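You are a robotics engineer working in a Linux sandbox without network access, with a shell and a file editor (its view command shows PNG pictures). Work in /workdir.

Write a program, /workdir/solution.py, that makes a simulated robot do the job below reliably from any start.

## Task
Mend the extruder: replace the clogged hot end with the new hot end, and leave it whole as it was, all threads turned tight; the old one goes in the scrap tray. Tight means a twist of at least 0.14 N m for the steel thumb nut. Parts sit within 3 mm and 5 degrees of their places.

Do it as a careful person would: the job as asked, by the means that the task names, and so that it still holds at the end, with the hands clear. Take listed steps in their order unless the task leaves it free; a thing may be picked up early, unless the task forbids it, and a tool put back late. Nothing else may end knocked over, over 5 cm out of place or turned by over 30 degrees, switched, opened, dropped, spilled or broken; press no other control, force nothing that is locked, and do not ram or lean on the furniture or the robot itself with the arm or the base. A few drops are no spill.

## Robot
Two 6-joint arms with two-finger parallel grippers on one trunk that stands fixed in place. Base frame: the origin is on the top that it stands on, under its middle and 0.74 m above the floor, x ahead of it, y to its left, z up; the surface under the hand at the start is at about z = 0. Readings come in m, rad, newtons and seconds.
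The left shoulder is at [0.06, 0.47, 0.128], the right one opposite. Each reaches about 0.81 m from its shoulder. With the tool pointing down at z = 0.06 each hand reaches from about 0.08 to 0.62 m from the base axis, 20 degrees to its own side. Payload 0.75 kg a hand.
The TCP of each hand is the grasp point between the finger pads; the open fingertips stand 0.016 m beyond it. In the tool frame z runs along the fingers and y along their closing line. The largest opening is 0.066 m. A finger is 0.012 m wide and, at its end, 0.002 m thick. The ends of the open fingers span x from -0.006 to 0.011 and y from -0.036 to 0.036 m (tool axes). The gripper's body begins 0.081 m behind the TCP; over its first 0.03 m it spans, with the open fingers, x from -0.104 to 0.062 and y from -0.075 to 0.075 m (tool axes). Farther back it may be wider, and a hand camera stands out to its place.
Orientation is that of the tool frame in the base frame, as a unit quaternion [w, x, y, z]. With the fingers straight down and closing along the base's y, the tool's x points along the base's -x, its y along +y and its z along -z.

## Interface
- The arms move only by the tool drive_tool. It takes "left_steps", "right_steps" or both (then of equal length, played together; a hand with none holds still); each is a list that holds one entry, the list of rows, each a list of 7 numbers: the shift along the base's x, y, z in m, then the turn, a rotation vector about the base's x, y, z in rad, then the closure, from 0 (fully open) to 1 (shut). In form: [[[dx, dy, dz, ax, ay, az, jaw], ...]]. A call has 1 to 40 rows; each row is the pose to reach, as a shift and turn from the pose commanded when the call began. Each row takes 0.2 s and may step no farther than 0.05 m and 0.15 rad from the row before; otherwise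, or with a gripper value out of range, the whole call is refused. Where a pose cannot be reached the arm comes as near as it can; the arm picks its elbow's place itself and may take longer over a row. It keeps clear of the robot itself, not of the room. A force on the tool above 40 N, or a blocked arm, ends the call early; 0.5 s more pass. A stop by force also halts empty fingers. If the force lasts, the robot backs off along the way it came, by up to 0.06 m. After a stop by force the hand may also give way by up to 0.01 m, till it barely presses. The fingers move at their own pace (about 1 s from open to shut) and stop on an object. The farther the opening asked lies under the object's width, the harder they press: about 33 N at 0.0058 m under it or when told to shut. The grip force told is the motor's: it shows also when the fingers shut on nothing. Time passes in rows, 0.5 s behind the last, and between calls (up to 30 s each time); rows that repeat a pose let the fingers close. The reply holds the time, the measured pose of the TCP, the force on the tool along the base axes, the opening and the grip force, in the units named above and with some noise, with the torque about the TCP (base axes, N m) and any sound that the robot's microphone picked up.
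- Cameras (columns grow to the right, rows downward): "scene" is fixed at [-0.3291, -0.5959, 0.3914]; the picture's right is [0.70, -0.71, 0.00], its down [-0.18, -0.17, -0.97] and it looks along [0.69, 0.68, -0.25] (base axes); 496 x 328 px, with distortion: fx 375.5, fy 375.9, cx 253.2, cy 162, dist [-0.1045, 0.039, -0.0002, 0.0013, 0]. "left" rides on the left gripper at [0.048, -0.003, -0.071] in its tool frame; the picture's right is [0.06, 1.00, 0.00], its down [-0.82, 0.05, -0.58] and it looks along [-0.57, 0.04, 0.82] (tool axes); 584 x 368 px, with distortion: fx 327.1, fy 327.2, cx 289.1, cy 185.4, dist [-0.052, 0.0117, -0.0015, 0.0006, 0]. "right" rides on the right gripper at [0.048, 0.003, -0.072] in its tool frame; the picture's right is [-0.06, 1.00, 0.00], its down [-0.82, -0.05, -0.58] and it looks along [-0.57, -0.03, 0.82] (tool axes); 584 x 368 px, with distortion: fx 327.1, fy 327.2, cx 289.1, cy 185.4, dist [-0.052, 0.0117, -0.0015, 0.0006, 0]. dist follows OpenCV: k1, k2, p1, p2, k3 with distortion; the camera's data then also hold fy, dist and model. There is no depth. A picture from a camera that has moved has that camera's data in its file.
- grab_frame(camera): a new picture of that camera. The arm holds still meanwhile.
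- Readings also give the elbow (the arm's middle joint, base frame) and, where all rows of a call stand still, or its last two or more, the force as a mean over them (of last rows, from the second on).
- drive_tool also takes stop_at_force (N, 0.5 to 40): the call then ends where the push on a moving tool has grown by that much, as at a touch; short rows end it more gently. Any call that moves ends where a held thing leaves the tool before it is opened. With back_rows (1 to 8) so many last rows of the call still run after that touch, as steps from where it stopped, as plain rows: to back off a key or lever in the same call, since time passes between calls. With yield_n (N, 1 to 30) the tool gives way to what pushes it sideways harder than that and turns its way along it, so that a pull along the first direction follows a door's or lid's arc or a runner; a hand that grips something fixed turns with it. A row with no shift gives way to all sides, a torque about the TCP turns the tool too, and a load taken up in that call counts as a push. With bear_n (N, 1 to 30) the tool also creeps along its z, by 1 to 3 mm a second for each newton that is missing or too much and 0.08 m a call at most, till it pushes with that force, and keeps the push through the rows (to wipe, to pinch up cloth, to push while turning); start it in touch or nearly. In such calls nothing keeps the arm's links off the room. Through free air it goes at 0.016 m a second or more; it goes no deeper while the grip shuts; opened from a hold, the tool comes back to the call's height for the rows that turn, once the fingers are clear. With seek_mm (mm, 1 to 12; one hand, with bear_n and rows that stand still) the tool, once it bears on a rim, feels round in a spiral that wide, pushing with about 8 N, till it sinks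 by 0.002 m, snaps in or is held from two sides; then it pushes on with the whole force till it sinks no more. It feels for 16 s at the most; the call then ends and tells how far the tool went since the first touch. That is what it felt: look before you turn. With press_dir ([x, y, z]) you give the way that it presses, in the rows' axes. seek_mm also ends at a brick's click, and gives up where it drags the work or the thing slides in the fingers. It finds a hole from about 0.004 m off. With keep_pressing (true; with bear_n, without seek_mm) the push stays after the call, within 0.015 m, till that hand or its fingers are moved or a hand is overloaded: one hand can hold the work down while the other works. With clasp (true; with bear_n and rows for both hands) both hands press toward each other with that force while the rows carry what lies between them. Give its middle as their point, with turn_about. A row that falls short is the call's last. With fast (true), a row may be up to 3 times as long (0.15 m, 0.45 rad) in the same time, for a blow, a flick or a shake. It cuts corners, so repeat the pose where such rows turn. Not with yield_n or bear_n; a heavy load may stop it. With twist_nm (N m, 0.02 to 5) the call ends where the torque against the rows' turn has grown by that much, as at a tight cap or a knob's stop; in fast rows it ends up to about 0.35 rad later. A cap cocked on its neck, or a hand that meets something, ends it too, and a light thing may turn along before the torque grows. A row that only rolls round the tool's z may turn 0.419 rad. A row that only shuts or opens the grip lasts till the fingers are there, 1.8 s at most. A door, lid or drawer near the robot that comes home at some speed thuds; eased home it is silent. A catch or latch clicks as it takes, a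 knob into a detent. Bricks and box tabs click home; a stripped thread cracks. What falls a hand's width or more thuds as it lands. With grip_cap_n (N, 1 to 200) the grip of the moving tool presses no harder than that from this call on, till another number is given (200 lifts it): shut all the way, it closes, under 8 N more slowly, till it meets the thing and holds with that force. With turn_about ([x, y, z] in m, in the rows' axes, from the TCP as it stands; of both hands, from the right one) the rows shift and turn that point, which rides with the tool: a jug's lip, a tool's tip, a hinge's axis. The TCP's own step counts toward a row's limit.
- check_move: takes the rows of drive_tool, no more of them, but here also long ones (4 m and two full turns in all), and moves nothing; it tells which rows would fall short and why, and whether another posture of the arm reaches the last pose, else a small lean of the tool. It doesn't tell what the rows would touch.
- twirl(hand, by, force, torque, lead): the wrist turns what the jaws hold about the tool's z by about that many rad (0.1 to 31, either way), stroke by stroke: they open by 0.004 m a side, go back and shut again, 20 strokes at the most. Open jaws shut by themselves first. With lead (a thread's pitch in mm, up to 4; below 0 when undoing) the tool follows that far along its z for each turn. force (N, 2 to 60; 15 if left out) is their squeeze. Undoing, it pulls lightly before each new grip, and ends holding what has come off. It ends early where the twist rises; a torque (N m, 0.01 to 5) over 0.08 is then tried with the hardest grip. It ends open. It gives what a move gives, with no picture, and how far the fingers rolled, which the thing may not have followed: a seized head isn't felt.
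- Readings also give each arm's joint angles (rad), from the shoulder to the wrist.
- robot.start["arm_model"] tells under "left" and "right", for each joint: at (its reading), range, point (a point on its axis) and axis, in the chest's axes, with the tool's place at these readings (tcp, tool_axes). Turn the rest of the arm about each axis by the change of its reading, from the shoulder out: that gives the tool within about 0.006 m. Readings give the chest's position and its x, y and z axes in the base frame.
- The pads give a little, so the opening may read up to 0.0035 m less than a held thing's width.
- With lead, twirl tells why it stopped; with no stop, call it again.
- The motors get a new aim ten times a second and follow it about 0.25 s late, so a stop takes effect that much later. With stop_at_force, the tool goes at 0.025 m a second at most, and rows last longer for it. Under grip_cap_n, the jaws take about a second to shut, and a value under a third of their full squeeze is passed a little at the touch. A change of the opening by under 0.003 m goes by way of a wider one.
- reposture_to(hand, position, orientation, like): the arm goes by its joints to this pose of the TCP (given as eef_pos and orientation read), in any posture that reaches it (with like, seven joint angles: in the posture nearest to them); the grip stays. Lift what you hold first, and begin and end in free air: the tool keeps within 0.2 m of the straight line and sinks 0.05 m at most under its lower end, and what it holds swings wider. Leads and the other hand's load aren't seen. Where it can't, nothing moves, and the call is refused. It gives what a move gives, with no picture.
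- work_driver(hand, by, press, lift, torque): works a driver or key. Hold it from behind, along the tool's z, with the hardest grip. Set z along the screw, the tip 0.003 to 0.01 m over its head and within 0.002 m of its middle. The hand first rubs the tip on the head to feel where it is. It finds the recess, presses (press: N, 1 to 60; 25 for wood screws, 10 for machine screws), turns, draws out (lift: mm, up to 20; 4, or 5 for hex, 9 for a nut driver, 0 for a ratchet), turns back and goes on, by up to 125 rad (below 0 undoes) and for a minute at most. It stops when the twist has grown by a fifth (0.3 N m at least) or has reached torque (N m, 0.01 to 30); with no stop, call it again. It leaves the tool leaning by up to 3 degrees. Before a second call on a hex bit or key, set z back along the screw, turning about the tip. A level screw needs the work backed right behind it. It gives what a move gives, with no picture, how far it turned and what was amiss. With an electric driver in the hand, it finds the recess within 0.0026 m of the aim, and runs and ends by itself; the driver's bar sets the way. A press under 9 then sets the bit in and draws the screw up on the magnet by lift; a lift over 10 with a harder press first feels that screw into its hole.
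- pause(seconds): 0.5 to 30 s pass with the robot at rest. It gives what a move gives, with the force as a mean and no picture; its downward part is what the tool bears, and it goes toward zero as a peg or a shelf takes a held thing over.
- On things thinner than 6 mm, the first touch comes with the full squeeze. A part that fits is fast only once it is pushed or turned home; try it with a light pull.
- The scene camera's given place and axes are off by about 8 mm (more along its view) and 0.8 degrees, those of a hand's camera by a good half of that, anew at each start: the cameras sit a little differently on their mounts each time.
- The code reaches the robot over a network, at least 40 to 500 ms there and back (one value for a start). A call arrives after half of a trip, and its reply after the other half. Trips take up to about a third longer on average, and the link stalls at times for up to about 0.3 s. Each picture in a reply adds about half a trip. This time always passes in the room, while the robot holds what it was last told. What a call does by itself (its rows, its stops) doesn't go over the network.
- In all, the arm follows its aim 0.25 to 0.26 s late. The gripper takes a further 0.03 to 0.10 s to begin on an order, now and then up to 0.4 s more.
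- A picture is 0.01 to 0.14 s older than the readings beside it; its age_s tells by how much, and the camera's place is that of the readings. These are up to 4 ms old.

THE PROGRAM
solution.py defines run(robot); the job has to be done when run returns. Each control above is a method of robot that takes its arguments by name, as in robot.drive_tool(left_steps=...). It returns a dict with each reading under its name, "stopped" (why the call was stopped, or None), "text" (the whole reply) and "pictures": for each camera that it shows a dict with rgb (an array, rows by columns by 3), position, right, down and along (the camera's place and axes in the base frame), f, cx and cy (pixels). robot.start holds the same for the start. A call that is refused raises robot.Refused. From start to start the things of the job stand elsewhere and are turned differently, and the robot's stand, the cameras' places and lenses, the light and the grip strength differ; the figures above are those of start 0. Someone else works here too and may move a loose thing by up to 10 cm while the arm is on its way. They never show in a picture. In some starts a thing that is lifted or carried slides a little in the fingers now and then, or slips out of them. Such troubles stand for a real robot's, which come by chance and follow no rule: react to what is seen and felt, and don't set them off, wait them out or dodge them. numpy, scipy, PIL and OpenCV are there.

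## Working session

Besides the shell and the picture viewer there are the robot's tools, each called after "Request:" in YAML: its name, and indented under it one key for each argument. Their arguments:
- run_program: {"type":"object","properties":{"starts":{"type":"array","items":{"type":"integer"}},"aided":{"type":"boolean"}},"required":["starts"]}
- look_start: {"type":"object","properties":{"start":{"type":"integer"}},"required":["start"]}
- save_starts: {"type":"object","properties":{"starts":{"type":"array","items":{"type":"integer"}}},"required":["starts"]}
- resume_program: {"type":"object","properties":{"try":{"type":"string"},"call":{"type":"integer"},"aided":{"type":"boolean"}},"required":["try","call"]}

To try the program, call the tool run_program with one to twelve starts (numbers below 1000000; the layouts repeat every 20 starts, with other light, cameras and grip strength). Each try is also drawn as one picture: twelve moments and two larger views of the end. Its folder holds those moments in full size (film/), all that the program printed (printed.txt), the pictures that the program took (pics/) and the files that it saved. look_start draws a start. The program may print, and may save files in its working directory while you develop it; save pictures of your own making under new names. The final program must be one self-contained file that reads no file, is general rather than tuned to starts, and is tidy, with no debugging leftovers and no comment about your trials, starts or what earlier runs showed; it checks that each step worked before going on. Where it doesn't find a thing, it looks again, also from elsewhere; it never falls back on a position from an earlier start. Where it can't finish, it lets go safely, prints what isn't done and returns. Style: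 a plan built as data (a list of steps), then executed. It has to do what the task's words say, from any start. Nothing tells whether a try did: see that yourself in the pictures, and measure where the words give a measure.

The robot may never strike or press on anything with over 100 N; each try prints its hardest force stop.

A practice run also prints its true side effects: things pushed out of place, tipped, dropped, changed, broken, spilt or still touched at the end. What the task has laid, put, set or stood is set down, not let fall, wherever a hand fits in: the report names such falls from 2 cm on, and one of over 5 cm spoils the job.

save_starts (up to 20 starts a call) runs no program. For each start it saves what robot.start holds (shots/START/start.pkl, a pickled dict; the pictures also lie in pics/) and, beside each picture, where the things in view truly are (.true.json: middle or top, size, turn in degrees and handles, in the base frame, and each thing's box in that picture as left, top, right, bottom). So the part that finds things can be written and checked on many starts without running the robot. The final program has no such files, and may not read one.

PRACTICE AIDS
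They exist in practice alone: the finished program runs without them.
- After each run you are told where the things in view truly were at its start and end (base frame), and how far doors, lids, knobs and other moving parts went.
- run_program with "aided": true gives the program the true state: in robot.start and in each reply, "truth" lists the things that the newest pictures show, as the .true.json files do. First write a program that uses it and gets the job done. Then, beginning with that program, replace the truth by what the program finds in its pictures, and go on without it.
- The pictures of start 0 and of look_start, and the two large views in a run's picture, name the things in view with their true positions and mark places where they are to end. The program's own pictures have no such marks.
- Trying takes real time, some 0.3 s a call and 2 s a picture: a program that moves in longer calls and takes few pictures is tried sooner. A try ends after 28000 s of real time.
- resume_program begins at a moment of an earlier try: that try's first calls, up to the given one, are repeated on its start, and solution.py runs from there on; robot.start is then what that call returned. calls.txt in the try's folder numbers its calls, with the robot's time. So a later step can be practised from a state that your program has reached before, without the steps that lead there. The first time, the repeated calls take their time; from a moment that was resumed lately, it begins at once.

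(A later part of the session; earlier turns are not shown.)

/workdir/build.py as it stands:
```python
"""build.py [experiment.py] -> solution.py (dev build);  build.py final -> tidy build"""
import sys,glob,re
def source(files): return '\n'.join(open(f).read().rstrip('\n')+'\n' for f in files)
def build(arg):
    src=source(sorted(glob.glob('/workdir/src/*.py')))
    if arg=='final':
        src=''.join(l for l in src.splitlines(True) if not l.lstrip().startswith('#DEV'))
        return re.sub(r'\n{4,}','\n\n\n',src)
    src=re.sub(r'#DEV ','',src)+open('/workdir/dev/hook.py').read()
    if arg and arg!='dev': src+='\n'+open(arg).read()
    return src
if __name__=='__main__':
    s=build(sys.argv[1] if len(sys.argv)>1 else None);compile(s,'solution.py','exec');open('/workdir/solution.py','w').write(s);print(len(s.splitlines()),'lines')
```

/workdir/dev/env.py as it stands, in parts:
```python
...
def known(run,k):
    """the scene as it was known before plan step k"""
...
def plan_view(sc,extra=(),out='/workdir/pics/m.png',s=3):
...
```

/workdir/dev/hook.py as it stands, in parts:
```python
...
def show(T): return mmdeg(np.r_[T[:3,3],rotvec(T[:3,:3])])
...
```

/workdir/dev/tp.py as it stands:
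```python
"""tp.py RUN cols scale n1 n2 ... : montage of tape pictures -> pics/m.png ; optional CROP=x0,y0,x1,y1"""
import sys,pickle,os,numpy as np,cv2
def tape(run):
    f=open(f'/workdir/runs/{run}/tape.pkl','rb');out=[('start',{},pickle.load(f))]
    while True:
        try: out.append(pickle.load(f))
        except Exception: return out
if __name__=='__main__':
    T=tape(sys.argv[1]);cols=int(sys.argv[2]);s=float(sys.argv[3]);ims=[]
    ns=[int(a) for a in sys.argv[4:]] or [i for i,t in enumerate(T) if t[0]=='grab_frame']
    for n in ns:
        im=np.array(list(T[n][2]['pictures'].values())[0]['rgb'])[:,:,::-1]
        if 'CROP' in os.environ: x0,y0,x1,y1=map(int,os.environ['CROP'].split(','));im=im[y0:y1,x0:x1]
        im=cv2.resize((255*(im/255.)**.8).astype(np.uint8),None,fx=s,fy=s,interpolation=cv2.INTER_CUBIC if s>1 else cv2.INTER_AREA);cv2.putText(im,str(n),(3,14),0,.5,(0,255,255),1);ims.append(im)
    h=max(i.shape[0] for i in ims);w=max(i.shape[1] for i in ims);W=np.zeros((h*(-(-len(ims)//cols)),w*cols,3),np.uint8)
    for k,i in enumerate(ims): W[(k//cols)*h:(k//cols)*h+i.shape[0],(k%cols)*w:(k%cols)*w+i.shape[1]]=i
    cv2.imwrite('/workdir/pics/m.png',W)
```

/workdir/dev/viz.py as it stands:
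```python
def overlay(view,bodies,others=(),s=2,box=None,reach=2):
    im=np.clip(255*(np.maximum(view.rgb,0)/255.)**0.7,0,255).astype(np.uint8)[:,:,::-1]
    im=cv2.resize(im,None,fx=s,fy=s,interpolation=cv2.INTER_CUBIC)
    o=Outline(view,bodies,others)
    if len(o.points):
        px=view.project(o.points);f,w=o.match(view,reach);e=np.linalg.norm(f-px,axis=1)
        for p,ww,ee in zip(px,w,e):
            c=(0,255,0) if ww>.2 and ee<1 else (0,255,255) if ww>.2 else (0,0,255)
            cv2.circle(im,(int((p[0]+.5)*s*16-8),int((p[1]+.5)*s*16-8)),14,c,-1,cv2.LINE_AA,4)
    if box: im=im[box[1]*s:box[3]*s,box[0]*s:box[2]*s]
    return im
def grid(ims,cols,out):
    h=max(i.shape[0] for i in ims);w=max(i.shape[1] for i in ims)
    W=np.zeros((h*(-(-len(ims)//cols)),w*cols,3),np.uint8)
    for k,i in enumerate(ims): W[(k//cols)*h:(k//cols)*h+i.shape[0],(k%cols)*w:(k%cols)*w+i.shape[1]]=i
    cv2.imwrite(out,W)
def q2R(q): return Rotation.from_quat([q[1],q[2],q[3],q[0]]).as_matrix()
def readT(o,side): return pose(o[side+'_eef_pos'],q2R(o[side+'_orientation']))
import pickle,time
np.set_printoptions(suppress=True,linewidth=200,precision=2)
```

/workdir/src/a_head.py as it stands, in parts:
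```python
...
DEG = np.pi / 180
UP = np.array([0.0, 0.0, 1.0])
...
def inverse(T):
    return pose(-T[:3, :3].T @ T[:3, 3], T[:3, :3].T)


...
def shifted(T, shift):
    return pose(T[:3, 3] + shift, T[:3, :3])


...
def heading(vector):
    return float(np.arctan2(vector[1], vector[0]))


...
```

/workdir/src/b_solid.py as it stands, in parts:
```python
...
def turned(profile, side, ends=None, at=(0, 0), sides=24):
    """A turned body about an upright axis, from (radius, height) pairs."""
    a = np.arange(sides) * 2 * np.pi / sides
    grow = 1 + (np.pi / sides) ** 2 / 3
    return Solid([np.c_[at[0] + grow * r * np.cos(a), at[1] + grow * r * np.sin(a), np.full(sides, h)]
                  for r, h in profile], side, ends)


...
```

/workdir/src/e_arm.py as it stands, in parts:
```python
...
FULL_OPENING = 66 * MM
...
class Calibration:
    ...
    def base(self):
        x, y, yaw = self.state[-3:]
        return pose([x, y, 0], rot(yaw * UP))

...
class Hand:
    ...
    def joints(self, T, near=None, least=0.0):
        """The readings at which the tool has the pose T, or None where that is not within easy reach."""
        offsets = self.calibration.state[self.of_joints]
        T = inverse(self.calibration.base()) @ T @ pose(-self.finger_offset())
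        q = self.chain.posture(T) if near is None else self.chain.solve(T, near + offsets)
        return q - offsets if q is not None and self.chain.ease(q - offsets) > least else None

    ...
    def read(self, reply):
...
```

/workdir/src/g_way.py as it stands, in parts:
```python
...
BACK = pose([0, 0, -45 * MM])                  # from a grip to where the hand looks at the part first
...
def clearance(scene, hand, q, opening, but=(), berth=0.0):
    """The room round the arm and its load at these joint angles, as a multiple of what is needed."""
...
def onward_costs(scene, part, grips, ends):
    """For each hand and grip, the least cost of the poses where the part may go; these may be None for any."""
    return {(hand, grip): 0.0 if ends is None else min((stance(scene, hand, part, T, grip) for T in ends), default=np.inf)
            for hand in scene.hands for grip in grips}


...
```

```bash
cd /workdir && cat src/g_way.py src/h_looking.py
```

```text
# ---------------------------------------------------------------- finding room for the hands

BACK = pose([0, 0, -45 * MM])                  # from a grip to where the hand looks at the part first
SIGHT = unit([-0.42, 0, 1])                    # a line from the camera, in the tool's axes, that the fingers leave free
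WIDE_BERTH = 14 * MM


@lru_cache(None)
def gripper_points(opening_mm):
    """Points on the gripper, in the tool's frame, and how far each has to keep from things."""
    h = opening_mm / 2
    boxes = [((-27, 27), (-76, 76), (-115, -81)), ((-38, 31), (-23, 23), (-160, -92)),
             ((-114, -35), (-23, 23), (-140, -94)), ((25, 64), (-11, 11), (-96, -66)),
             ((-28, 27), (h + 4, h + 30), (-81, -40)), ((-28, 27), (-h - 30, -h - 4), (-81, -40))]
    points = np.vstack([cloud(fingers(opening_mm * MM)[::2], 3 * MM), cloud([board(*box, HIDDEN) for box in boxes], 9 * MM)])
    return points, np.clip(0.11 * (15 * MM - points[:, 2]), 0, 9 * MM) + 1.5 * MM


def clearance(scene, hand, q, opening, but=(), berth=0.0):
    """The room round the arm and its load at these joint angles, as a multiple of what is needed."""
    tool, (shoulder, elbow, wrist) = hand.tool(q), hand.skeleton(q)
    points, margins = gripper_points(round(opening / MM))
    if hand.load and hand.load not in but:
        load = carry(hand.load.pose, hand.load.points[::3])
        points, margins = np.vstack([points, load]), np.r_[margins, np.full(len(load), 1.5 * MM)]
    points = carry(tool, points)
    upper = elbow - shoulder
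    along = np.clip((points - shoulder) @ upper / (upper @ upper), 0, 1)
    gaps = np.minimum(np.linalg.norm(points - shoulder - along[:, None] * upper, axis=1) - 45 * MM, points[:, 2])
    bones = np.vstack([np.linspace(elbow, wrist, 8), np.linspace(wrist, carry(tool, [0, 0, -0.17]), 2)])
    gaps, thickness = np.r_[gaps, bones[:, 2] - 45 * MM], np.r_[np.zeros(len(points)), np.full(len(bones), 45 * MM)]
    points, margins = np.vstack([points, bones]), np.r_[margins, np.full(len(bones), 8 * MM)]
    for thing in scene.things:
        if thing.pose is not None and thing.holder is None and thing not in but:
            gaps = np.minimum(gaps, thing.gap(points, reach=thickness + 35 * MM) - thickness)
    return float((gaps / (margins + berth)).min())


def route(scene, hand, goal):
    """Joint angles that lead up, across and down to the goal, no higher than needed; or None."""
    def room(q, berth=0.0):
        return clearance(scene, hand, q, hand.opening, berth=berth)

    def leg(q, level, inward):
        T = hand.tool(q)
        rise = max(level - T[2, 3], 0.0)
        towards = unit((hand.skeleton(q)[0] - T[:3, 3]) * [1, 1, 0])
        path = hand.line(shifted(T, rise * (UP + inward * towards)), q, 15 * MM) if rise else []
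        least = min(1.0, room(q) - 0.2) if path else None
        return [q] + path if path is not None and all(room(p) >= least for p in path) else None

    lowest = min(hand.tool()[2, 3], hand.tool(goal)[2, 3])
    for inward, berth in ((0, WIDE_BERTH), (0.7, WIDE_BERTH), (0, WIDE_BERTH / 3), (-0.7, WIDE_BERTH / 3)):
        for level in np.arange(lowest, max(lowest, 0.33) + 0.01, 0.025):
            up, down = leg(hand.q, level, inward), leg(goal, level, inward)
            if up and down:
                far = norm(hand.tool(up[-1])[:3, 3] - hand.tool(down[-1])[:3, 3])
                across = np.linspace(up[-1], down[-1], 2 + int(max(far / 0.02, np.abs(down[-1] - up[-1]).max() / 0.12)))
                if all(room(q, berth) >= 1 for q in across):
                    return up[1:] + list(across[1:]) + down[-2::-1]
    return None


def travel(scene, hand, T):
    """Takes the hand to the pose T, after the other one has made way."""
    for other in scene.hands:
        if other is not hand:
            park(scene, other)
    goal = hand.joints(T)
    path = None if goal is None else route(scene, hand, goal)
    #DEV note('travel', hand.side, show(T)[:3], None if path is None else (len(path), round(max(hand.tool(q)[2, 3] for q in path), 3)))
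    if path is None:
        raise Trouble("there is no free way for the " + hand.side + " hand")
    hand.follow(path)


def overhead(scene, hand, x, y, z, yaw=0):
    """A pose with the fingers down, in the base frame and mirrored for the right hand."""
    return scene.calibration.base() @ place_mm(x, hand.outward * y, z, hand.outward * yaw) @ pose(axes=DOWN)


def park(scene, hand):
    if not hand.parked:
        path = route(scene, hand, hand.joints(overhead(scene, hand, 250, 400, 310)))
        if path is None:
            raise Trouble("the " + hand.side + " hand cannot make way")
        hand.follow(path)
        hand.parked = True


def strain(hand, q):
    """How awkward a posture is: far out, close in, or near the wrist's stops."""
    shoulder, _, wrist = hand.skeleton(q)
    reach = norm(wrist - shoulder)
    return (2 * reach + 25 * max(reach - 0.53, 0) + 15 * max(0.25 - reach, 0) + 0.2 * abs(q[3])
            + 3 * max(0.7 - q[4], q[4] - 2.0, 0) + 2 * max(abs(q[5]) - 2.6, 0) + 8 * max(0.15 - hand.chain.ease(q), 0))


def stance(scene, hand, part, T, grip, held=None):
    """What it costs to have the part at T in this grip, to come and go; infinite where there is no room."""
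    tool = T @ grip.pose if held is None else shifted(T @ inverse(held), 3 * MM * UP)
    q = hand.joints(tool) if tool[2, 2] < -0.3 else None
    if q is None:
        return np.inf
    rise = part.rise + 15 * MM if norm(T[:3, 3] - part.seat[:3, 3]) < 10 * MM else 35 * MM
    rooms = []
    for other, opening in ((tool, grip.opening), (tool @ BACK, FULL_OPENING), (shifted(tool, rise * UP), grip.opening)):
        near = hand.joints(other, q)
        rooms.append(0 if near is None else clearance(scene, hand, near, opening, [part]))
        if rooms[-1] < 1:
            return np.inf
    turn = 0.0 if held is None else np.abs(q - hand.q)[3:].sum()
    return grip.cost + strain(hand, q) + 0.1 * turn + 4 * abs(tool[2, 1]) - sum(min(room, 2.5) for room in rooms) / 2


def onward_costs(scene, part, grips, ends):
    """For each hand and grip, the least cost of the poses where the part may go; these may be None for any."""
    return {(hand, grip): 0.0 if ends is None else min((stance(scene, hand, part, T, grip) for T in ends), default=np.inf)
            for hand in scene.hands for grip in grips}


def grip_choices(scene, part, at, onward):
    """The ways to take the part from there, the best first: each a hand, the part's pose and a grip."""
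    choices = [(cost + stance(scene, hand, part, T, grip), hand, T, grip)
               for (hand, grip), cost in onward.items() if cost < np.inf for T in part.turned(at)]
    return [choice[1:] for choice in sorted(choices, key=lambda choice: choice[0]) if choice[0] < np.inf]


def best_place(scene, part, poses, enough=60):
    """Of the first of these poses that the held part can be brought to, the one that suits best."""
    choices = []
    for T in poses:
        cost = stance(scene, part.holder, part, T, part.grip, part.pose)
        if cost < np.inf:
            choices.append((cost, T))
        if len(choices) == enough:
            break
    if not choices:
        raise Trouble("there is no room to put the " + part.name)
    return min(choices, key=lambda choice: choice[0])[1]


def free_spots(scene, part, hand):
    """Poses for the part on the bare table, out of the way of the other work; the handiest come first."""
    half = norm(part.box[1] - part.box[0]) / 2
    cells = CELLS[::4, ::4][scene.room[::4, ::4] > 25 * MM]
    reach = np.linalg.norm((cells - hand.skeleton(hand.q)[0])[:, :2], axis=1)
    cells, reach = cells[(reach > 0.2) & (reach < 0.5)], reach[(reach > 0.2) & (reach < 0.5)]
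    costs = np.linalg.norm(cells, axis=1) + 0.8 * np.abs(reach - 0.36)
    others = [thing for thing in scene.things if thing.pose is not None and thing is not part]
    for thing in others:
        wanted = half + (70 if thing is scene.stand or thing.name == "new hot end" else 45) * MM
        costs += 4 * (wanted - thing.gap(cells + 3 * MM * UP, reach=wanted))
    for cell in cells[np.argsort(costs)][:400]:
        for T in (turn @ part.rests[0] for turn in TURNS[::2]):
            T = shifted(T, (cell - carry(T, part.middle)) * [1, 1, 0])
            points = carry(T, part.points[::5])
            if scene.room_at(points).min() > 15 * MM and min(thing.gap(points).min() for thing in others) > 28 * MM:
                yield T


def places_in_tray(scene, part):
    """Poses for a hot end that lies on the floor of the tray."""
    for x, y in ((0, 0), (22, 0), (-22, 0), (0, 18), (0, -18)):
        for T in (turn @ part.rests[0] for turn in TURNS):
            T = shifted(T, np.array([x, y, 4]) * MM - carry(T, part.middle) * [1, 1, 0])
            if (np.abs(carry(T, part.points)[:, :2]).max(0) < np.array([64, 44]) * MM).all():
                yield scene.tray.pose @ T


def viewpoint(target, yaw, pitch, distance, hand):
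    """The tool's pose from which its camera sees the target, in front of the fingertips."""
    axes = place_mm(0, 0, 0, yaw, pitch)[:3, :3] @ DOWN
    return pose(target - axes @ (hand.mount()[:3, 3] + distance * SIGHT), axes)


def viewpoints(scene, points, distance, but=()):
    """The hands and poses from which these points are best seen, the best first."""
    choices = []
    for hand in scene.hands:
        for yaw, pitch in ((yaw, pitch) for yaw in range(0, 360, 45) for pitch in (0, 15, -20)):
            T = viewpoint(points.mean(0), yaw, pitch, distance, hand)
            q = hand.joints(T)
            if q is not None and clearance(scene, hand, q, FULL_OPENING, berth=WIDE_BERTH) >= 1:
                view = hand.imagine(q)
                shown = view.in_sight(points, scene.bodies(view, but)).mean()
                choices.append((strain(hand, q) - 6 * shown + 0.05 * np.abs(q - hand.q).sum() + 0.4 * hand.parked, hand, T))
    return [choice[1:] for choice in sorted(choices, key=lambda choice: choice[0])]

# ---------------------------------------------------------------- looking around

SWEEP = [(130, 40, 0), (110, 260, 0), (240, 260, 0), (270, 390, -90), (280, 160, -90), (160, 150, -135),
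         (220, 270, 180)]                                                     # x, y and yaw of the hand, high up
ROUND_THE_STAND = [(0, 0, 230), (-45, -15, 230), (-90, -20, 230), (-90, 0, 200), (-125, -10, 200), (-60, 0, 190),
                   (-20, -25, 190), (35, 0, 190), (-70, -30, 190), (-10, 0, 165)]    # yaw, pitch and distance


def look_from(scene, hand, T):
    """A view from this pose with the fingers open, or None if the hand can't get there."""
    q = hand.joints(T)
    if q is None or route(scene, hand, q) is None:
        return None
    travel(scene, hand, T)
    hand.set_opening(FULL_OPENING)
    return hand.look()


def sweep(scene, hand):
    """Views of this hand's side of the table, one after the other."""
    for x, y, yaw in SWEEP:
        view = look_from(scene, hand, overhead(scene, hand, x, y, 285, yaw))
        if view:
            yield view


def circle(scene, hand, farther=0.0):
    """Views of the stand from several sides."""
    for yaw, pitch, distance in ROUND_THE_STAND:
        T = viewpoint(STAND_MIDDLE, hand.outward * yaw, pitch, distance * MM + farther, hand)
        view = look_from(scene, hand, T)
        if view:
            yield view


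def find_extruder(scene):
    """Finds the stand, whose frame is the frame of the job from then on."""
    for view in (view for hand in scene.hands for view in sweep(scene, hand)):
        scene.sight_fingers(view)
        T = scene.spot_extruder(view)
        if T is not None:
            scene.take_frame(T)
            scene.sight_stand(view, T)
            return
    raise Trouble("the extruder is not in sight")


def calibrate(scene, side):
    """Learns how this hand truly stands, from its own fingers and from the stand."""
    hand = scene.hands[side == "left"]
    for view in circle(scene, hand, 50 * MM):
        if scene.sight_fingers(view):
            T = scene.spot_extruder(view)
            if T is not None and scene.sight_stand(view, T):
                break
    else:
        raise Trouble("the " + side + " camera doesn't show the fingers and the extruder")
    if sum(scene.sight_fingers(view) & scene.sight_stand(view) for view in circle(scene, hand)) < 2:
        raise Trouble("the " + side + " hand has too few views of the extruder")
    scene.place_robot()


def survey(scene):
    """Maps the bare table and finds what stands on it."""
    views = [view for hand in scene.hands[::-1] for view in sweep(scene, hand)]
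    scene.map_table(views)
    if not any(thing.name == "leaflet" for thing in scene.things):
        scene.spot_leaflet(views)
    for thing in (scene.rack, scene.tray, scene.parts["new hot end"]):
        scene.search(views, thing)
    for thing in (scene.tray, scene.parts["new hot end"]):
        if not thing.found:
            find(scene, thing)


def watch(scene, points, distance, count, but=()):
    """Views of these points from so many sides, one after the other."""
    used = []
    for hand, T in viewpoints(scene, points, distance, but):
        if len(used) < count and all(T[:3, 0] @ axis < 0.5 for axis in used):
            view = look_from(scene, hand, T)
            if view:
                used.append(T[:3, 0])
                yield view


def spot(scene, view, thing):
    """Finds the thing in this view, near where it was or else anywhere; tells whether it is there."""
    count, T = scene.match(view, thing, thing.pose, spread([4, 4, 2], [2.5, 2.5, 4]))
    if count:
        thing.pose = T
    thing.found = count > 0 or scene.search([view], thing)
    return thing.found


def find(scene, thing):
    """Looks for a thing where it last was, then all over the table, then into the corners."""
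    thing.found = False
    if thing.pose is not None:
        points = carry(thing.pose, thing.points[::1 + len(thing.points) // 60])
        for view in watch(scene, points, 0.24, 2, [thing]):
            scene.sight_stand(view)
            if spot(scene, view, thing):
                return
        views = []
        for view in (view for hand in sorted(scene.hands, key=lambda hand: hand.parked) for view in sweep(scene, hand)):
            views.append(view)
            if scene.search([view], thing):
                return
        scene.map_table(views)
    for patch in scene.blind_spots()[:12]:
        if any(scene.search([view], thing) for view in watch(scene, patch + 10 * MM * UP, 0.24, 2, [thing])):
            return
    raise Trouble("the " + thing.name + " is not in sight")


def look_in_hand(scene, part, view=None):
    """Finds how the part lies in the fingers, where it may have slid or swung; tells whether it was seen."""
    view, best = view or part.holder.look(), (0, None)
    slid, swung = spread([4, 1.5, 4], [2, 4, 2]), spread([1, 0.5, 1], [5, 8, 5])
    for swings, doubts in (((0, -7, 7), [spread([2, 1, 2], [2, 4, 2])]), ((0, -12, 12, -26, 26), [slid, swung])):
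        for swing in swings:
            T = view.tool @ nudge(spread(0, [0, swing, 0]), PAD) @ part.pose
            for doubt in doubts:
                count, T = scene.match(view, part, T, doubt)
            if count > 1.15 * best[0]:
                best = count, T
        if best[0]:
            part.pose = inverse(view.tool) @ best[1]
            #DEV note('in hand', part.name, mmdeg(between(inverse(part.grip.pose), part.pose)))
            return True
    return False
```

```bash
cd /workdir && cat src/i_steps.py
```

```text
# ---------------------------------------------------------------- taking and putting

SHIFTING_GRIPS = [Grip((0, 0, z), width, width + 16, tilt=tilt, roll=roll, pad=DEEP_PAD, cost=cost + abs(tilt - 83) / 40)
                  for z, width, cost in ((-11, 17, 0), (12, 11, 0.7), (-43, 14.5, 1.0))
                  for tilt in (83, 63, 103) for roll in (0, 180)]
NEARBY = [(0, 0), (0, 0), (1.3, 0), (-1.3, 0), (0, 1.3), (0, -1.3), (1.8, 1.8), (-1.8, -1.8), (1.8, -1.8), (-1.8, 1.8)]


def close_on(hand, part, grip):
    hand.set_opening(0)
    if abs(hand.opening - grip.width) > 3 * MM:
        raise Trouble("the fingers haven't got the " + part.name)


def take_hold(hand, part, grip):
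    part.pose, part.holder, part.grip, hand.load = inverse(hand.tool()) @ part.pose, hand, grip, part


def reach_for(scene, part, onward):
    """Brings a hand before the part and looks at it, till it lies still there; gives the hand and the grip."""
    for _ in range(5):
        if not part.found:
            find(scene, part)
        choices = grip_choices(scene, part, part.pose, onward)
        if not choices:
            return None
        hand, part.pose, grip = choices[0]
        #DEV note('best grip', part.name, hand.side, show(part.pose @ grip.pose), len(choices))
        before = part.pose @ grip.pose
        travel(scene, hand, before @ BACK)
        hand.set_opening(FULL_OPENING)
        view = hand.look()
        if part.near_seat():
            scene.sight_stand(view)
        if spot(scene, view, part) and norm(between(before, part.pose @ grip.pose) / spread(7, 10)) < 1:
            return hand, grip
    raise Trouble("the " + part.name + " is not where it was seen")


def pick_up(scene, part, onward):
    """Grips the part and lifts it clear; tells whether there was room for a hand."""
    choice = reach_for(scene, part, onward)
    if choice is None:
        return False
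    hand, grip = choice
    T, rise = part.pose @ grip.pose, part.rise + 8 * MM if part.near_seat() else 22 * MM
    hand.set_opening(grip.opening)
    hand.settle(T @ BACK, PAD, 1.5 * MM, 3)
    if hand.creep(T @ pose([0, 0, -4 * MM])) > 5 * MM:
        raise Trouble("the fingers met something beside the " + part.name)
    hand.settle(T, PAD, 0.7 * MM, 5)
    close_on(hand, part, grip)
    take_hold(hand, part, grip)
    above = shifted(hand.tool(), rise * UP)
    if hand.creep(above, 9 * MM) > 9 * MM:
        raise Trouble("the " + part.name + " sticks")
    hand.straight(above)
    look_in_hand(scene, part)
    return True


def back_off(hand, opening):
    hand.set_opening(opening)
    hand.straight(hand.tool() @ BACK)


def release(scene, part):
    """Lets go of the part where it rests, draws back and checks that it is still there."""
    hand = part.holder
    hand.relax()
    hand.let_go()
    back_off(hand, part.grip.opening)
    hand.set_opening(FULL_OPENING)
    view = hand.look()
    if part.near_seat():
        scene.sight_stand(view)
    if not spot(scene, view, part):
        find(scene, part)


def set_down(scene, part, T):
    """Lowers the held part to the pose T, till it is felt to rest there, and lets go."""
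    hand = part.holder
    travel(scene, hand, shifted(T, 18 * MM * UP) @ inverse(part.pose))
    look_in_hand(scene, part)
    hand.settle(shifted(T, 6 * MM * UP) @ inverse(part.pose), PAD, 2 * MM, 2)
    left = hand.creep(shifted(T, -20 * MM * UP) @ inverse(part.pose), 4.5 * MM, 4 * MM)
    #DEV note('set down', part.name, 'height', round(left / MM - 20, 1))
    if not 4 * MM < left < 29 * MM:
        raise Trouble("the " + part.name + " doesn't come to rest where it should")
    release(scene, part)


def set_aside(scene, part):
    set_down(scene, part, best_place(scene, part, free_spots(scene, part, part.holder), 16))


def fetch(scene, part, ends):
    """Ends with the part in a grip that suits one of these poses; if need be, it is first moved to a free spot."""
    for _ in range(4):
        onward = onward_costs(scene, part, part.grips, ends)
        shifting = onward_costs(scene, part, SHIFTING_GRIPS if part.name.endswith("hot end") else part.grips, None)
        if not (part.holder or pick_up(scene, part, onward) or pick_up(scene, part, shifting)):
            break
        if ends is None or any(stance(scene, part.holder, part, T, part.grip, part.pose) < np.inf for T in ends):
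            return
        spots = (T for T in free_spots(scene, part, part.holder)
                 if len(grip_choices(scene, part, T, onward)) > (5 if part.round else 0))
        set_down(scene, part, best_place(scene, part, spots, 6))
    raise Trouble("no hand can get at the " + part.name)


def enter(scene, part, seat, depth):
    """Brings the held part over its seat and lets the studs or the hole take it, by up to this depth."""
    hand, entry = part.holder, part.box[0, 2] * UP

    def over(height, shift=(0, 0)):
        return shifted(seat, np.r_[shift, 0] * MM + (part.rise + height) * UP) @ inverse(part.pose)

    def align(height, shift, within):
        view = hand.look()
        scene.sight_stand(view)
        seen = look_in_hand(scene, part, view)
        hand.settle(over(height, shift), carry(part.pose, entry), within)
        return seen

    travel(scene, hand, over(18 * MM))
    if not align(8 * MM, (0, 0), 1.5 * MM):
        set_aside(scene, part)
        raise Trouble("the " + part.name + " doesn't lie right in the fingers")
    for shift in NEARBY:
        align(3 * MM, shift, 0.4 * MM)
        hand.lean(seat[2, 3] + part.rise - depth - part.where()[2, 3])
        #DEV note('enter', part.name, shift, mmdeg(part.off_seat()))
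        if part.off_seat()[2] < part.rise - 3 * MM:
            return
        hand.lean(depth)
        hand.straight(over(7 * MM))
    raise Trouble("the " + part.name + " doesn't find its seat")


def press_home(part, seat):
    """Lowers the held part along the studs or into the hole, and eases it sideways wherever it sticks."""
    hand = part.holder
    for shift in NEARBY[1:] * 2:
        T = shifted(seat, np.r_[1.5 * np.array(shift), -9] * MM) @ inverse(part.pose)
        if shift != (0, 0):
            hand.straight(pose([T[0, 3], T[1, 3], hand.tool()[2, 3] + MM], T[:3, :3]), free=False)
        hand.creep(T, 9 * MM, 5 * MM)
        #DEV note('lowered', shift, mmdeg(part.off_seat()))
        if part.off_seat()[2] < 3.5 * MM:
            return
    raise Trouble("the " + part.name + " sticks above its seat")


def seated(part):
    off = part.off_seat()
    #DEV note('off seat', part.name, mmdeg(off))
    return part.found and not part.holder and norm(off[:3]) < 2.2 * MM and norm(off[3:]) < 3.5 * DEG


# ---------------------------------------------------------------- the nuts

STROKE = 5.4                   # rad; nearly all that the wrist can roll
PITCH = 0.7 * MM
BESIDE_MOTOR = 25.5 * MM       # the opening at which the fingers pass between a nut and the motor
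WRIST_STIFFNESS = 5.0          # N m for each rad that the wrist's roll trails its command
TIGHT, FIRM = 0.14, 0.24       # N m: what the job asks for, and what is aimed at


def round_nut(hand, part, height, roll):
    """The tool's pose with the pads round a nut at this height over its seat, and the wrist rolled so far."""
    T = shifted(part.seat, height * UP) @ part.grips[0].pose
    q = hand.joints(T) if hand.joints(T) is not None else hand.joints(T @ place_mm(0, 0, 0, 90))
    if q is None:
        return None
    yaw = heading(hand.tool(q)[:3, 0]) - heading(T[:3, 0]) + q[5] - roll
    return shifted(part.seat, height * UP) @ pose(axes=rot(yaw * UP)) @ part.grips[0].pose


def nut_hand(scene, part):
    """The hand that reaches this nut's stud with the least strain."""
    def cost(hand):
        T = round_nut(hand, part, 30 * MM, 0.0)
        q = None if T is None else hand.joints(T)
        return np.inf if q is None else strain(hand, q)
    return min(scene.hands, key=cost)


def come_to_nut(scene, part, roll):
    """Puts the open fingers round a nut that is on its stud; gives the hand and the nut's height."""
    hand = nut_hand(scene, part)
    travel(scene, hand, round_nut(hand, part, 38 * MM, roll))
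    hand.set_opening(FULL_OPENING)
    view = hand.look()
    if not (scene.sight_stand(view) and spot(scene, view, part) and part.near_seat()):
        raise Trouble("the " + part.name + " is not seen on its stud")
    height = max(part.off_seat()[2], 0.0) if part.off_seat()[2] > 1.2 * MM else 0.0
    hand.set_opening(BESIDE_MOTOR)
    hand.settle(round_nut(hand, part, height + 13 * MM, roll), PAD, 0.8 * MM, 6)
    if hand.creep(round_nut(hand, part, height + 2 * MM, roll)) > 5 * MM:
        raise Trouble("the fingers met something beside the " + part.name)
    hand.settle(round_nut(hand, part, height, roll), PAD, 0.7 * MM, 4)
    return hand, height


def grip_again(hand, part, height, roll):
    """Opens the fingers a little, rolls the wrist back and grips the nut anew."""
    hand.set_opening(BESIDE_MOTOR)
    hand.spin(hand.aim[5] - roll, PAD)
    hand.settle(round_nut(hand, part, height, roll), PAD, 1.3 * MM, 4)
    close_on(hand, part, part.grips[0])


def comes_off(hand):
    """Whether the nut in the fingers follows a light pull; if not, the pull is taken back."""
    aim = hand.aim
    behind = hand.lean(8 * MM)
    #DEV note('pull', round(behind / MM, 1))
    if behind > 5 * MM:
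        hand.send([aim])
    return behind <= 5 * MM


def unscrew(scene, part):
    """Turns the nut off its stud, and ends holding it."""
    hand, height = come_to_nut(scene, part, STROKE / 2)
    close_on(hand, part, part.grips[0])
    scene.untouched = False
    for _ in range(16):
        rise = PITCH * STROKE / (2 * np.pi) * (height < 4.2 * MM)
        hand.spin(STROKE, PAD, rise)
        height += rise
        part.pose = shifted(part.seat, height * UP)
        if height > 3.8 * MM and comes_off(hand):
            grip = part.grips[0]
            part.pose = hand.tool() @ inverse(grip.pose)
            take_hold(hand, part, grip)
            hand.straight(shifted(hand.tool(), 16 * MM * UP))
            if not look_in_hand(scene, part):
                raise Trouble("the " + part.name + " doesn't lie right in the fingers")
            return
        grip_again(hand, part, height, STROKE / 2)
    raise Trouble("the " + part.name + " doesn't come off")


def start_thread(scene, part):
    """Sets the held nut on its stud and turns it till the thread has taken it; gives the hand."""
    hand = part.holder
    wanted = round_nut(hand, part, 20 * MM, -STROKE / 2) @ part.pose
    enter(scene, part, part.seat @ pose(axes=rot(heading(wanted[:3, 0]) * UP)), 9 * MM)
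    middle, height = part.pose[:3, 3], part.off_seat()[2]
    hand.let_go()
    for _ in range(4):
        hand.spin(-STROKE, middle, -PITCH)
        if not comes_off(hand):
            hand.relax()
            return hand
        hand.lean(-9 * MM)
        hand.relax()
        grip_again(hand, part, height, -STROKE / 2)
        middle = PAD
    raise Trouble("the thread doesn't take the " + part.name)


def twist_home(hand):
    """Turns the gripped nut on in short steps till the twist is firm or grows no more; gives the most that was felt."""
    slack, twists = hand.aim[5] - hand.q[5], []
    for _ in range(22):
        hand.spin(-0.12, PAD)
        twists.append(WRIST_STIFFNESS * (hand.aim[5] - hand.q[5] - slack))
        #DEV note('  twist', round(hand.q[5], 3), round(twists[-1], 3))
        if twists[-1] >= FIRM or len(twists) - np.argmax(twists) > 5:
            break
    hand.relax()
    return max(twists)


def screw_down(hand, part, height):
    """Runs the nut down its thread and makes it tight."""
    tries, best = 0, 0.0
    for _ in range(20):
        grip_again(hand, part, height, -STROKE / 2)
        if best < 0.1 and hand.spin(-STROKE, PAD, -PITCH * (height > 0), twist_nm=0.11):
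            height = max(height - PITCH * STROKE / (2 * np.pi), 0.0)
            continue
        if best < 0.1:
            grip_again(hand, part, height, -STROKE / 2)
        best = max(best, twist_home(hand))
        if best >= 0.1:
            height, tries = 0.0, tries + 1
        if best >= FIRM - 0.03 or tries == 3:
            break
    part.pose, part.twist = part.seat, best
    #DEV note('tightened', part.name, round(best, 3), tries)


# ---------------------------------------------------------------- the steps of the job

def off_the_extruder(part):
    return part.found and not part.holder and part.centre()[2] < 45 * MM and norm(part.centre()[:2]) > 50 * MM


def take_off_nut(scene, name):
    part = scene.parts[name]
    if not part.found:
        find(scene, part)
    if not part.holder and part.near_seat():
        unscrew(scene, part)
    take_off(scene, name)


def take_off(scene, name):
    part = scene.parts[name]
    if not part.found:
        find(scene, part)
    if not off_the_extruder(part):
        fetch(scene, part, None)
        set_aside(scene, part)
    if not off_the_extruder(part):
        raise Trouble("the " + name + " is not on the table")


def in_tray(scene, part):
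    local = carry(inverse(scene.tray.pose) @ part.where(), part.points)
    return part.found and not part.holder and (np.abs(local).max(0) < np.array([78, 58, 45]) * MM).all()


def scrap(scene, name):
    part = scene.parts[name]
    if not part.found:
        find(scene, part)
    if not part.holder:
        find(scene, scene.tray)
    if not in_tray(scene, part):
        fetch(scene, part, list(places_in_tray(scene, part)))
        for _ in range(3):
            T, before = best_place(scene, part, places_in_tray(scene, part)), scene.tray.pose
            travel(scene, part.holder, shifted(T, 50 * MM * UP) @ inverse(part.pose))
            if not spot(scene, part.holder.look(), scene.tray):
                raise Trouble("the tray is not where it was")
            if norm(between(before, scene.tray.pose) / spread(8, 8)) < 1:
                break
        set_down(scene, part, best_place(scene, part, places_in_tray(scene, part)))
    if not in_tray(scene, part):
        raise Trouble("the " + name + " is not in the tray")


def put_on(scene, name):
    part = scene.parts[name]
    if not part.found:
        find(scene, part)
    if not seated(part):
        fetch(scene, part, part.turned(part.seat))
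        seat = best_place(scene, part, part.turned(part.seat))
        enter(scene, part, seat, 8 * MM)
        press_home(part, seat)
        release(scene, part)
    if not seated(part):
        raise Trouble("the " + name + " doesn't sit right")
    part.pose = part.seat


def put_on_nut(scene, name):
    part = scene.parts[name]
    if not part.found:
        find(scene, part)
    if not part.holder and part.near_seat():
        hand, height = come_to_nut(scene, part, -STROKE / 2)
    else:
        fetch(scene, part, part.turned(part.seat)[::6])
        hand, height = start_thread(scene, part), 3.5 * MM
    screw_down(hand, part, height)
    back_off(hand, BESIDE_MOTOR)
    hand.set_opening(FULL_OPENING)
    view = hand.look()
    if not (scene.sight_stand(view) and spot(scene, view, part) and seated(part)):
        raise Trouble("the " + name + " is not down on the motor unit")
    if part.twist < TIGHT + 0.02:
        raise Trouble("the " + name + " is not tight")
    part.pose = part.seat


def clear_hands(scene):
    for hand in scene.hands:
        park(scene, hand)


PLAN = [("find the extruder", find_extruder),
        ("calibrate the right hand", calibrate, "right"),
        ("calibrate the left hand", calibrate, "left"),
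        ("find the tray and the new hot end", survey),
        ("take off the right nut", take_off_nut, "right nut"),
        ("take off the left nut", take_off_nut, "left nut"),
        ("take off the motor unit", take_off, "motor unit"),
        ("take off the clamp plate", take_off, "clamp plate"),
        ("lay the clogged hot end in the scrap tray", scrap, "clogged hot end"),
        ("put in the new hot end", put_on, "new hot end"),
        ("put on the clamp plate", put_on, "clamp plate"),
        ("put on the motor unit", put_on, "motor unit"),
        ("screw on the right nut", put_on_nut, "right nut"),
        ("screw on the left nut", put_on_nut, "left nut"),
        ("take the hands away", clear_hands)]
ATTEMPTS = 4


def get_clear(scene):
    """After trouble, lifts a held part off whatever it touches, and draws empty fingers back."""
    for hand in scene.hands:
        if hand.parked:
            continue
        hand.relax()
        part = hand.load
        if part:
            rise = part.rise + 10 * MM - part.off_seat()[2] if part.near_seat() else 15 * MM
            if hand.creep(shifted(hand.tool(), rise * UP), 9 * MM) < 9 * MM:
                continue
            hand.relax()
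            hand.let_go().found = False
        if clearance(scene, hand, hand.q, hand.opening, berth=WIDE_BERTH) < 1 or hand.closure == 1:
            back_off(hand, min(max(hand.opening + 7 * MM * (hand.closure == 1), BESIDE_MOTOR), FULL_OPENING))


def safely(action, *arguments):
    """Runs the action; gives what went wrong, or None."""
    try:
        action(*arguments)
    except Exception as trouble:
        #DEV report(action, trouble, arguments[0].robot.n)
        return str(trouble)
    return None


def give_up(scene):
    for hand in scene.hands:
        if hand.load:
            safely(set_aside, scene, hand.load)
        safely(park, scene, hand)


def run(robot):
    #DEV robot = Tape(robot)
    scene = Scene(robot)
    for number, (title, action, *arguments) in enumerate(PLAN):
        #DEV note('=====', title, robot.n); keep(scene, number)
        for _ in range(ATTEMPTS):
            trouble = safely(action, scene, *arguments)
            if trouble is None:
                break
            if safely(get_clear, scene):
                safely(get_clear, scene)
        else:
            give_up(scene)
            print("Stopped, because " + trouble + ". Not done: " + "; ".join(step[0] for step in PLAN[number:]) + ".")
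            return
    print("The extruder is mended.")
```

```bash
cd /workdir && ls runs | tail -12; grep -n "=====\|TROUBLE\|tightened\|off seat" runs/019_start27/log.txt | cut -c1-200 | tail -40; cat dev/env.py; cat dev/hook.py
```

```text
017_start10
017_start12
017_start4
018_start10
018_start12
018_start4
019_start20
019_start27
019_start29
019_start32
019_start33
019_start36
1:===== find the extruder 0
9:===== calibrate the right hand 3
66:===== calibrate the left hand 25
99:===== find the tray and the new hot end 38
151:===== take off the right nut 68
262:===== take off the left nut 133
377:===== take off the motor unit 200
450:===== take off the clamp plate 234
523:===== lay the clogged hot end in the scrap tray 267
625:===== put in the new hot end 311
626:off seat new hot end [ -15.88 -274.25  -66.92    1.44  -56.83    0.  ]
749:off seat new hot end [ 1.45  0.43 -1.48 -0.38  0.89  0.  ]
750:===== put on the clamp plate 364
751:off seat clamp plate [-177.37 -158.47  -79.76   -0.35   -0.29   29.85]
855:off seat clamp plate [ 0.95  0.66  0.51 -0.28 -0.32 -0.07]
856:===== put on the motor unit 409
857:off seat motor unit [-319.78  -78.11  -93.19   -1.08    1.02   60.09]
939:off seat motor unit [ 0.83  0.35  0.11 -0.17 -0.19 -0.05]
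940:===== screw on the right nut 445
1142:tightened right nut 0.242 2
1149:off seat right nut [-0.01  0.06 -0.31 -0.11 -0.29  0.  ]
1150:===== screw on the left nut 558
1151:TROUBLE put_on_nut no hand can get at the left nut
1155:TROUBLE put_on_nut no hand can get at the left nut
1157:TROUBLE put_on_nut no hand can get at the left nut
1159:TROUBLE put_on_nut no hand can get at the left nut
import sys;sys.path.insert(0,'/workdir');sys.path.insert(0,'/workdir/dev')
from build import build
exec(compile(build('dev'),'sol','exec'))
from tp import tape
exec(open('/workdir/dev/viz.py').read())
def note(*a): print(*a)
class Fake:
    class Refused(Exception): pass
    def __init__(s,start): s.start=start

def views(run):
    T=tape(run);f=open(f'/workdir/runs/{run}/views.pkl','rb');D={}
    while True:
        try: n,side,P,tool,op=pickle.load(f)
        except Exception: break
        D[n]=(side,P,tool,op)
    def get(n):
        side,P,tool,op=D[n];v=View(T[n][2]['pictures'][side]);v.pose=P;v.tool=tool;v.opening=op;v.n=n;return v
    return get,sorted(D)
def scene_of(run):
    T=tape(run);sc=Scene(Fake(T[0][2]));sc.calibration.state=pickle.load(open(f'/workdir/runs/{run}/state.pkl','rb'));get,ns=views(run);V=[]
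    for n in ns:
        v=get(n);v.hand=sc.hands[list(T[n][2]['pictures'])[0]=='left'];V.append(v)
    return sc,V

def known(run,k):
    """the scene as it was known before plan step k"""
    T=tape(run);K=pickle.load(open(f'/workdir/runs/{run}/known{k:02d}.pkl','rb'));sc=Scene(Fake(T[0][2]))
    sc.calibration.state,sc.calibration.covariance,sc.room,sc.untouched=K['state'],K['cov'],K['room'],K['untouched']
    for i,(name,P,found,box) in enumerate(K['things']):
        if i>=len(sc.things):
            sc.things.append(Thing(name,{'trunk':TRUNK,'foot of an arm':ARM_FOOT}.get(name) or leaflet(box[:,1]/MM),P))
        sc.things[i].pose,sc.things[i].found=P,found
    for h,(q,aim,sag,cl,pk,op) in zip(sc.hands,K['hands']): h.q,h.aim,h.sag,h.closure,h.parked,h.opening=q,aim,sag,cl,pk,op
    sc.tape=T
    return sc
def plan_view(sc,extra=(),out='/workdir/pics/m.png',s=3):
    im=np.zeros((241,241,3),np.uint8);im[sc.room>0]=(70,110,70);im=cv2.resize(im[::-1,::-1],None,fx=s,fy=s,interpolation=cv2.INTER_NEAREST)
    def dots(P,c):
        for p in P: cv2.circle(im,(int((120.5-p[1]/CELL)*s),int((120.5-p[0]/CELL)*s)),0,c,-1)
    for t in sc.things:
        if t.pose is not None: dots(carry(t.where(),t.points[::1+len(t.points)//3000]),(255,255,255) if t.name not in sc.parts else (0,200,255))
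    for P,c in extra: dots(P,c)
    if out: cv2.imwrite(out,im)
    return im

# ---- dev only
import pickle as _pk, time as _time, os as _os
np.set_printoptions(suppress=True,linewidth=220,precision=2)
def note(*a): print(*a,file=open('log.txt','a'))
def mmdeg(t): return (np.r_[np.array(t[:3])/MM,np.array(t[3:])/DEG]).round(2)
def show(T): return mmdeg(np.r_[T[:3,3],rotvec(T[:3,:3])])
class Tape:
    def __init__(s,r):
        s.r=r;s.start=r.start;s.Refused=r.Refused;s.n=0;s.t=r.start['time'];s.f=open('tape.pkl','wb');_pk.dump(r.start,s.f)
    def __getattr__(s,k):
        def call(**kw):
            s.n+=1
            try: o=getattr(s.r,k)(**kw)
            except s.r.Refused as e:
                note('REFUSED',k,e);raise
            s.t=o.get('time',s.t)
            _pk.dump((k,kw,o),s.f);s.f.flush()
            if k!='grab_frame':
                side=kw.get('hand') or ('left' if 'left_steps' in kw else 'right')
                extra=[l for l in o['text'].split('\n') if not l.startswith(('left_','right_','chest','time','left joints allow','right joints allow'))]
                note(' #%d %.0fs'%(s.n,s.t),k[:5],side[0],len(kw[side+'_steps'][0]) if k=='drive_tool' else '',{a:b for a,b in kw.items() if not a.endswith('steps') and a!='hand'} or '','F',o.get(side+'_force'),'Tz',o.get(side+'_ft_torque',[0]*3)[2],'w',o.get(side+'_gripper_width'),o.get(side+'_gripper_force'),o['stopped'] or '',extra or '')
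            else: note(' #%d pic'%s.n,kw['camera'])
            return o
        return call

_place=Hand.place
def _rec(self,view):
    _place(self,view)
    if isinstance(self.robot,Tape) and view.rgb is not self.blank.rgb:
        if not hasattr(view,'n'): view.n=self.robot.n
        with open('views.pkl','ab') as f: _pk.dump((view.n,self.side,view.pose,view.tool,view.opening),f)
    return view
Hand.place=_rec

def keep(sc,number):
    """pickles what is known before each step (for offline work)"""
    _pk.dump(dict(n=sc.robot.n,state=sc.calibration.state,cov=sc.calibration.covariance,room=sc.room,untouched=sc.untouched,
        things=[(t.name,t.pose,t.found,t.box) for t in sc.things],hands=[(h.q,h.aim,h.sag,h.closure,h.parked,h.opening) for h in sc.hands]),open('known%02d.pkl'%number,'wb'))

def report(action,trouble,n):
    import traceback
    note('TROUBLE',action.__name__,trouble);print('trouble',n,action.__name__,str(trouble)[:90])
    if not isinstance(trouble,Trouble): note(traceback.format_exc());print('  BUG',type(trouble).__name__)
```

```bash
cd /workdir && grep -n "tightened" runs/019_start33/log.txt runs/018_start*/log.txt; ls runs/019_start27; cat runs/019_start27/printed.txt | tail -5
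```

```text
runs/019_start33/log.txt:1167:tightened right nut 0.178 3
runs/019_start33/log.txt:1350:tightened left nut 0.255 1
runs/018_start10/log.txt:1333:tightened right nut 0.157 3
runs/018_start10/log.txt:1438:tightened right nut 0.189 3
runs/018_start10/log.txt:1661:tightened left nut 0.261 1
runs/018_start4/log.txt:2411:tightened right nut 0.202 3
runs/018_start4/log.txt:2718:tightened left nut 0.294 1
calls.txt
film
film.png
known00.pkl
known01.pkl
known02.pkl
known03.pkl
known04.pkl
known05.pkl
known06.pkl
known07.pkl
known08.pkl
known09.pkl
known10.pkl
known11.pkl
known12.pkl
known13.pkl
log.txt
pics
printed.txt
solution.py
tape.pkl
views.pkl
trouble 558 put_on_nut no hand can get at the left nut
trouble 561 put_on_nut no hand can get at the left nut
trouble 562 put_on_nut no hand can get at the left nut
trouble 563 put_on_nut no hand can get at the left nut
Stopped, because no hand can get at the left nut. Not done: screw on the left nut; take the hands away.
```

```bash
cd /workdir && sed -n 1150,1165p runs/019_start27/log.txt | cut -c1-200; cat > /tmp/a.py <<'E'
exec(open('dev/env.py').read())
sc=known('019_start27',13)
part=sc.parts['left nut']
print(show(part.pose), show(inverse(sc.calibration.base())@part.pose))
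ends=part.turned(part.seat)[::6]
on=onward_costs(sc,part,part.grips,ends)
print([(h.side,c) for (h,g),c in on.items()])
for h in sc.hands:
  for T in part.turned(part.pose):
    tool=T@part.grips[0].pose
    q=h.joints(tool)
    if q is None: print(h.side,'no q');continue
    r=[]
    for other,op in ((tool,part.grips[0].opening),(tool@BACK,FULL_OPENING),(shifted(tool,.035*UP),part.grips[0].opening)):
        n=h.joints(other,q); r.append(None if n is None else round(clearance(sc,h,n,op,[part]),2))
    print(h.side,round(heading(T[:3,0])/DEG),r,q.round(2))
plan_view(sc)
E
OMP_NUM_THREADS=1 python /tmp/a.py 2>&1 | cut -c1-160 | head -60
```

```text
===== screw on the left nut 558
TROUBLE put_on_nut no hand can get at the left nut
 #559 1142s drive r 1  F [0.4, -0.2, -0.1] Tz 0.01 w 0.0655 0.2  
 #560 1143s drive r 2  F [-0.6, 0.0, 0.4] Tz -0.02 w 0.0655 0.0  
 #561 1146s drive r 9  F [-0.5, -3.6, -2.0] Tz 0.02 w 0.0655 0.0  
TROUBLE put_on_nut no hand can get at the left nut
 #562 1148s drive r 1  F [-0.8, -2.3, -0.9] Tz 0.02 w 0.0655 0.0  
TROUBLE put_on_nut no hand can get at the left nut
 #563 1149s drive r 1  F [-2.6, -5.0, -3.2] Tz 0.03 w 0.0655 0.1  
TROUBLE put_on_nut no hand can get at the left nut
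 #564 1151s drive r 1  F [-2.6, -3.9, -1.6] Tz 0.01 w 0.0655 0.1  
 #565 1160s drive r 39  F [0.1, 0.3, 2.0] Tz -0.06 w 0.0655 0.1  
[-198.65  -38.8    -1.25    0.18    0.22 -120.79] [   0.32 -128.98   -1.25    0.18    0.22 -120.72]
[('right', np.float64(-2.379592003567361)), ('left', np.float64(-1.4494647189629792))]
right -121 [0.88, 3.33, 3.33] [ 1.74  0.19  2.09 -0.    0.86 -2.41]
right -106 [0.89, 3.25, 2.98] [ 1.74  0.19  2.09  0.    0.85 -2.67]
right -91 [0.89, 3.22, 2.94] [ 1.74  0.19  2.09  0.    0.85 -2.94]
right no q
right -61 [0.86, 3.33, 3.33] [1.74 0.19 2.09 0.   0.85 2.82]
right -46 [0.86, 3.33, 3.33] [1.74 0.19 2.09 0.   0.86 2.56]
right -31 [0.85, 2.51, 2.24] [1.74 0.19 2.09 0.   0.86 2.29]
right -16 [0.83, 2.39, 1.73] [1.74 0.19 2.08 0.   0.86 2.03]
right -1 [0.85, 2.39, 2.02] [1.74 0.2  2.08 0.   0.86 1.77]
right 14 [0.85, 2.39, 1.77] [1.74 0.2  2.08 0.   0.86 1.51]
right 29 [0.86, 2.39, 1.85] [1.74 0.2  2.08 0.   0.86 1.25]
right 44 [0.86, 3.04, 2.89] [1.74 0.2  2.07 0.   0.86 0.99]
right 59 [0.6, 2.37, 1.96] [1.74 0.2  2.07 0.   0.86 0.72]
right 74 [-0.91, 0.53, 0.31] [1.74 0.2  2.07 0.   0.86 0.46]
right 89 [-0.94, -0.93, -0.95] [1.74 0.2  2.07 0.   0.86 0.2 ]
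right 104 [-1.11, -0.87, -1.0] [ 1.74  0.2   2.07  0.    0.86 -0.06]
right 119 [-0.56, -0.56, -0.58] [ 1.74  0.2   2.07  0.    0.86 -0.32]
right 134 [0.85, 0.72, 0.7] [ 1.75  0.2   2.07  0.    0.86 -0.58]
right 149 [0.85, 2.39, 1.91] [ 1.75  0.2   2.08 -0.    0.86 -0.84]
right 164 [0.82, 2.39, 1.73] [ 1.75  0.2   2.08 -0.    0.86 -1.1 ]
right 179 [0.85, 2.39, 2.0] [ 1.75  0.2   2.08 -0.    0.86 -1.36]
right -166 [0.85, 2.39, 1.77] [ 1.75  0.19  2.08 -0.    0.86 -1.62]
right -151 [0.86, 2.44, 2.17] [ 1.75  0.19  2.08 -0.    0.86 -1.88]
right -136 [0.87, 3.33, 3.33] [ 1.75  0.19  2.09 -0.    0.86 -2.15]
left no q
left no q
left no q
left no q
left no q
left no q
left no q
left no q
left no q
left no q
left no q
left no q
left no q
left no q
left no q
left no q
left no q
left no q
left no q
left no q
left no q
left no q
left no q
left no q
```

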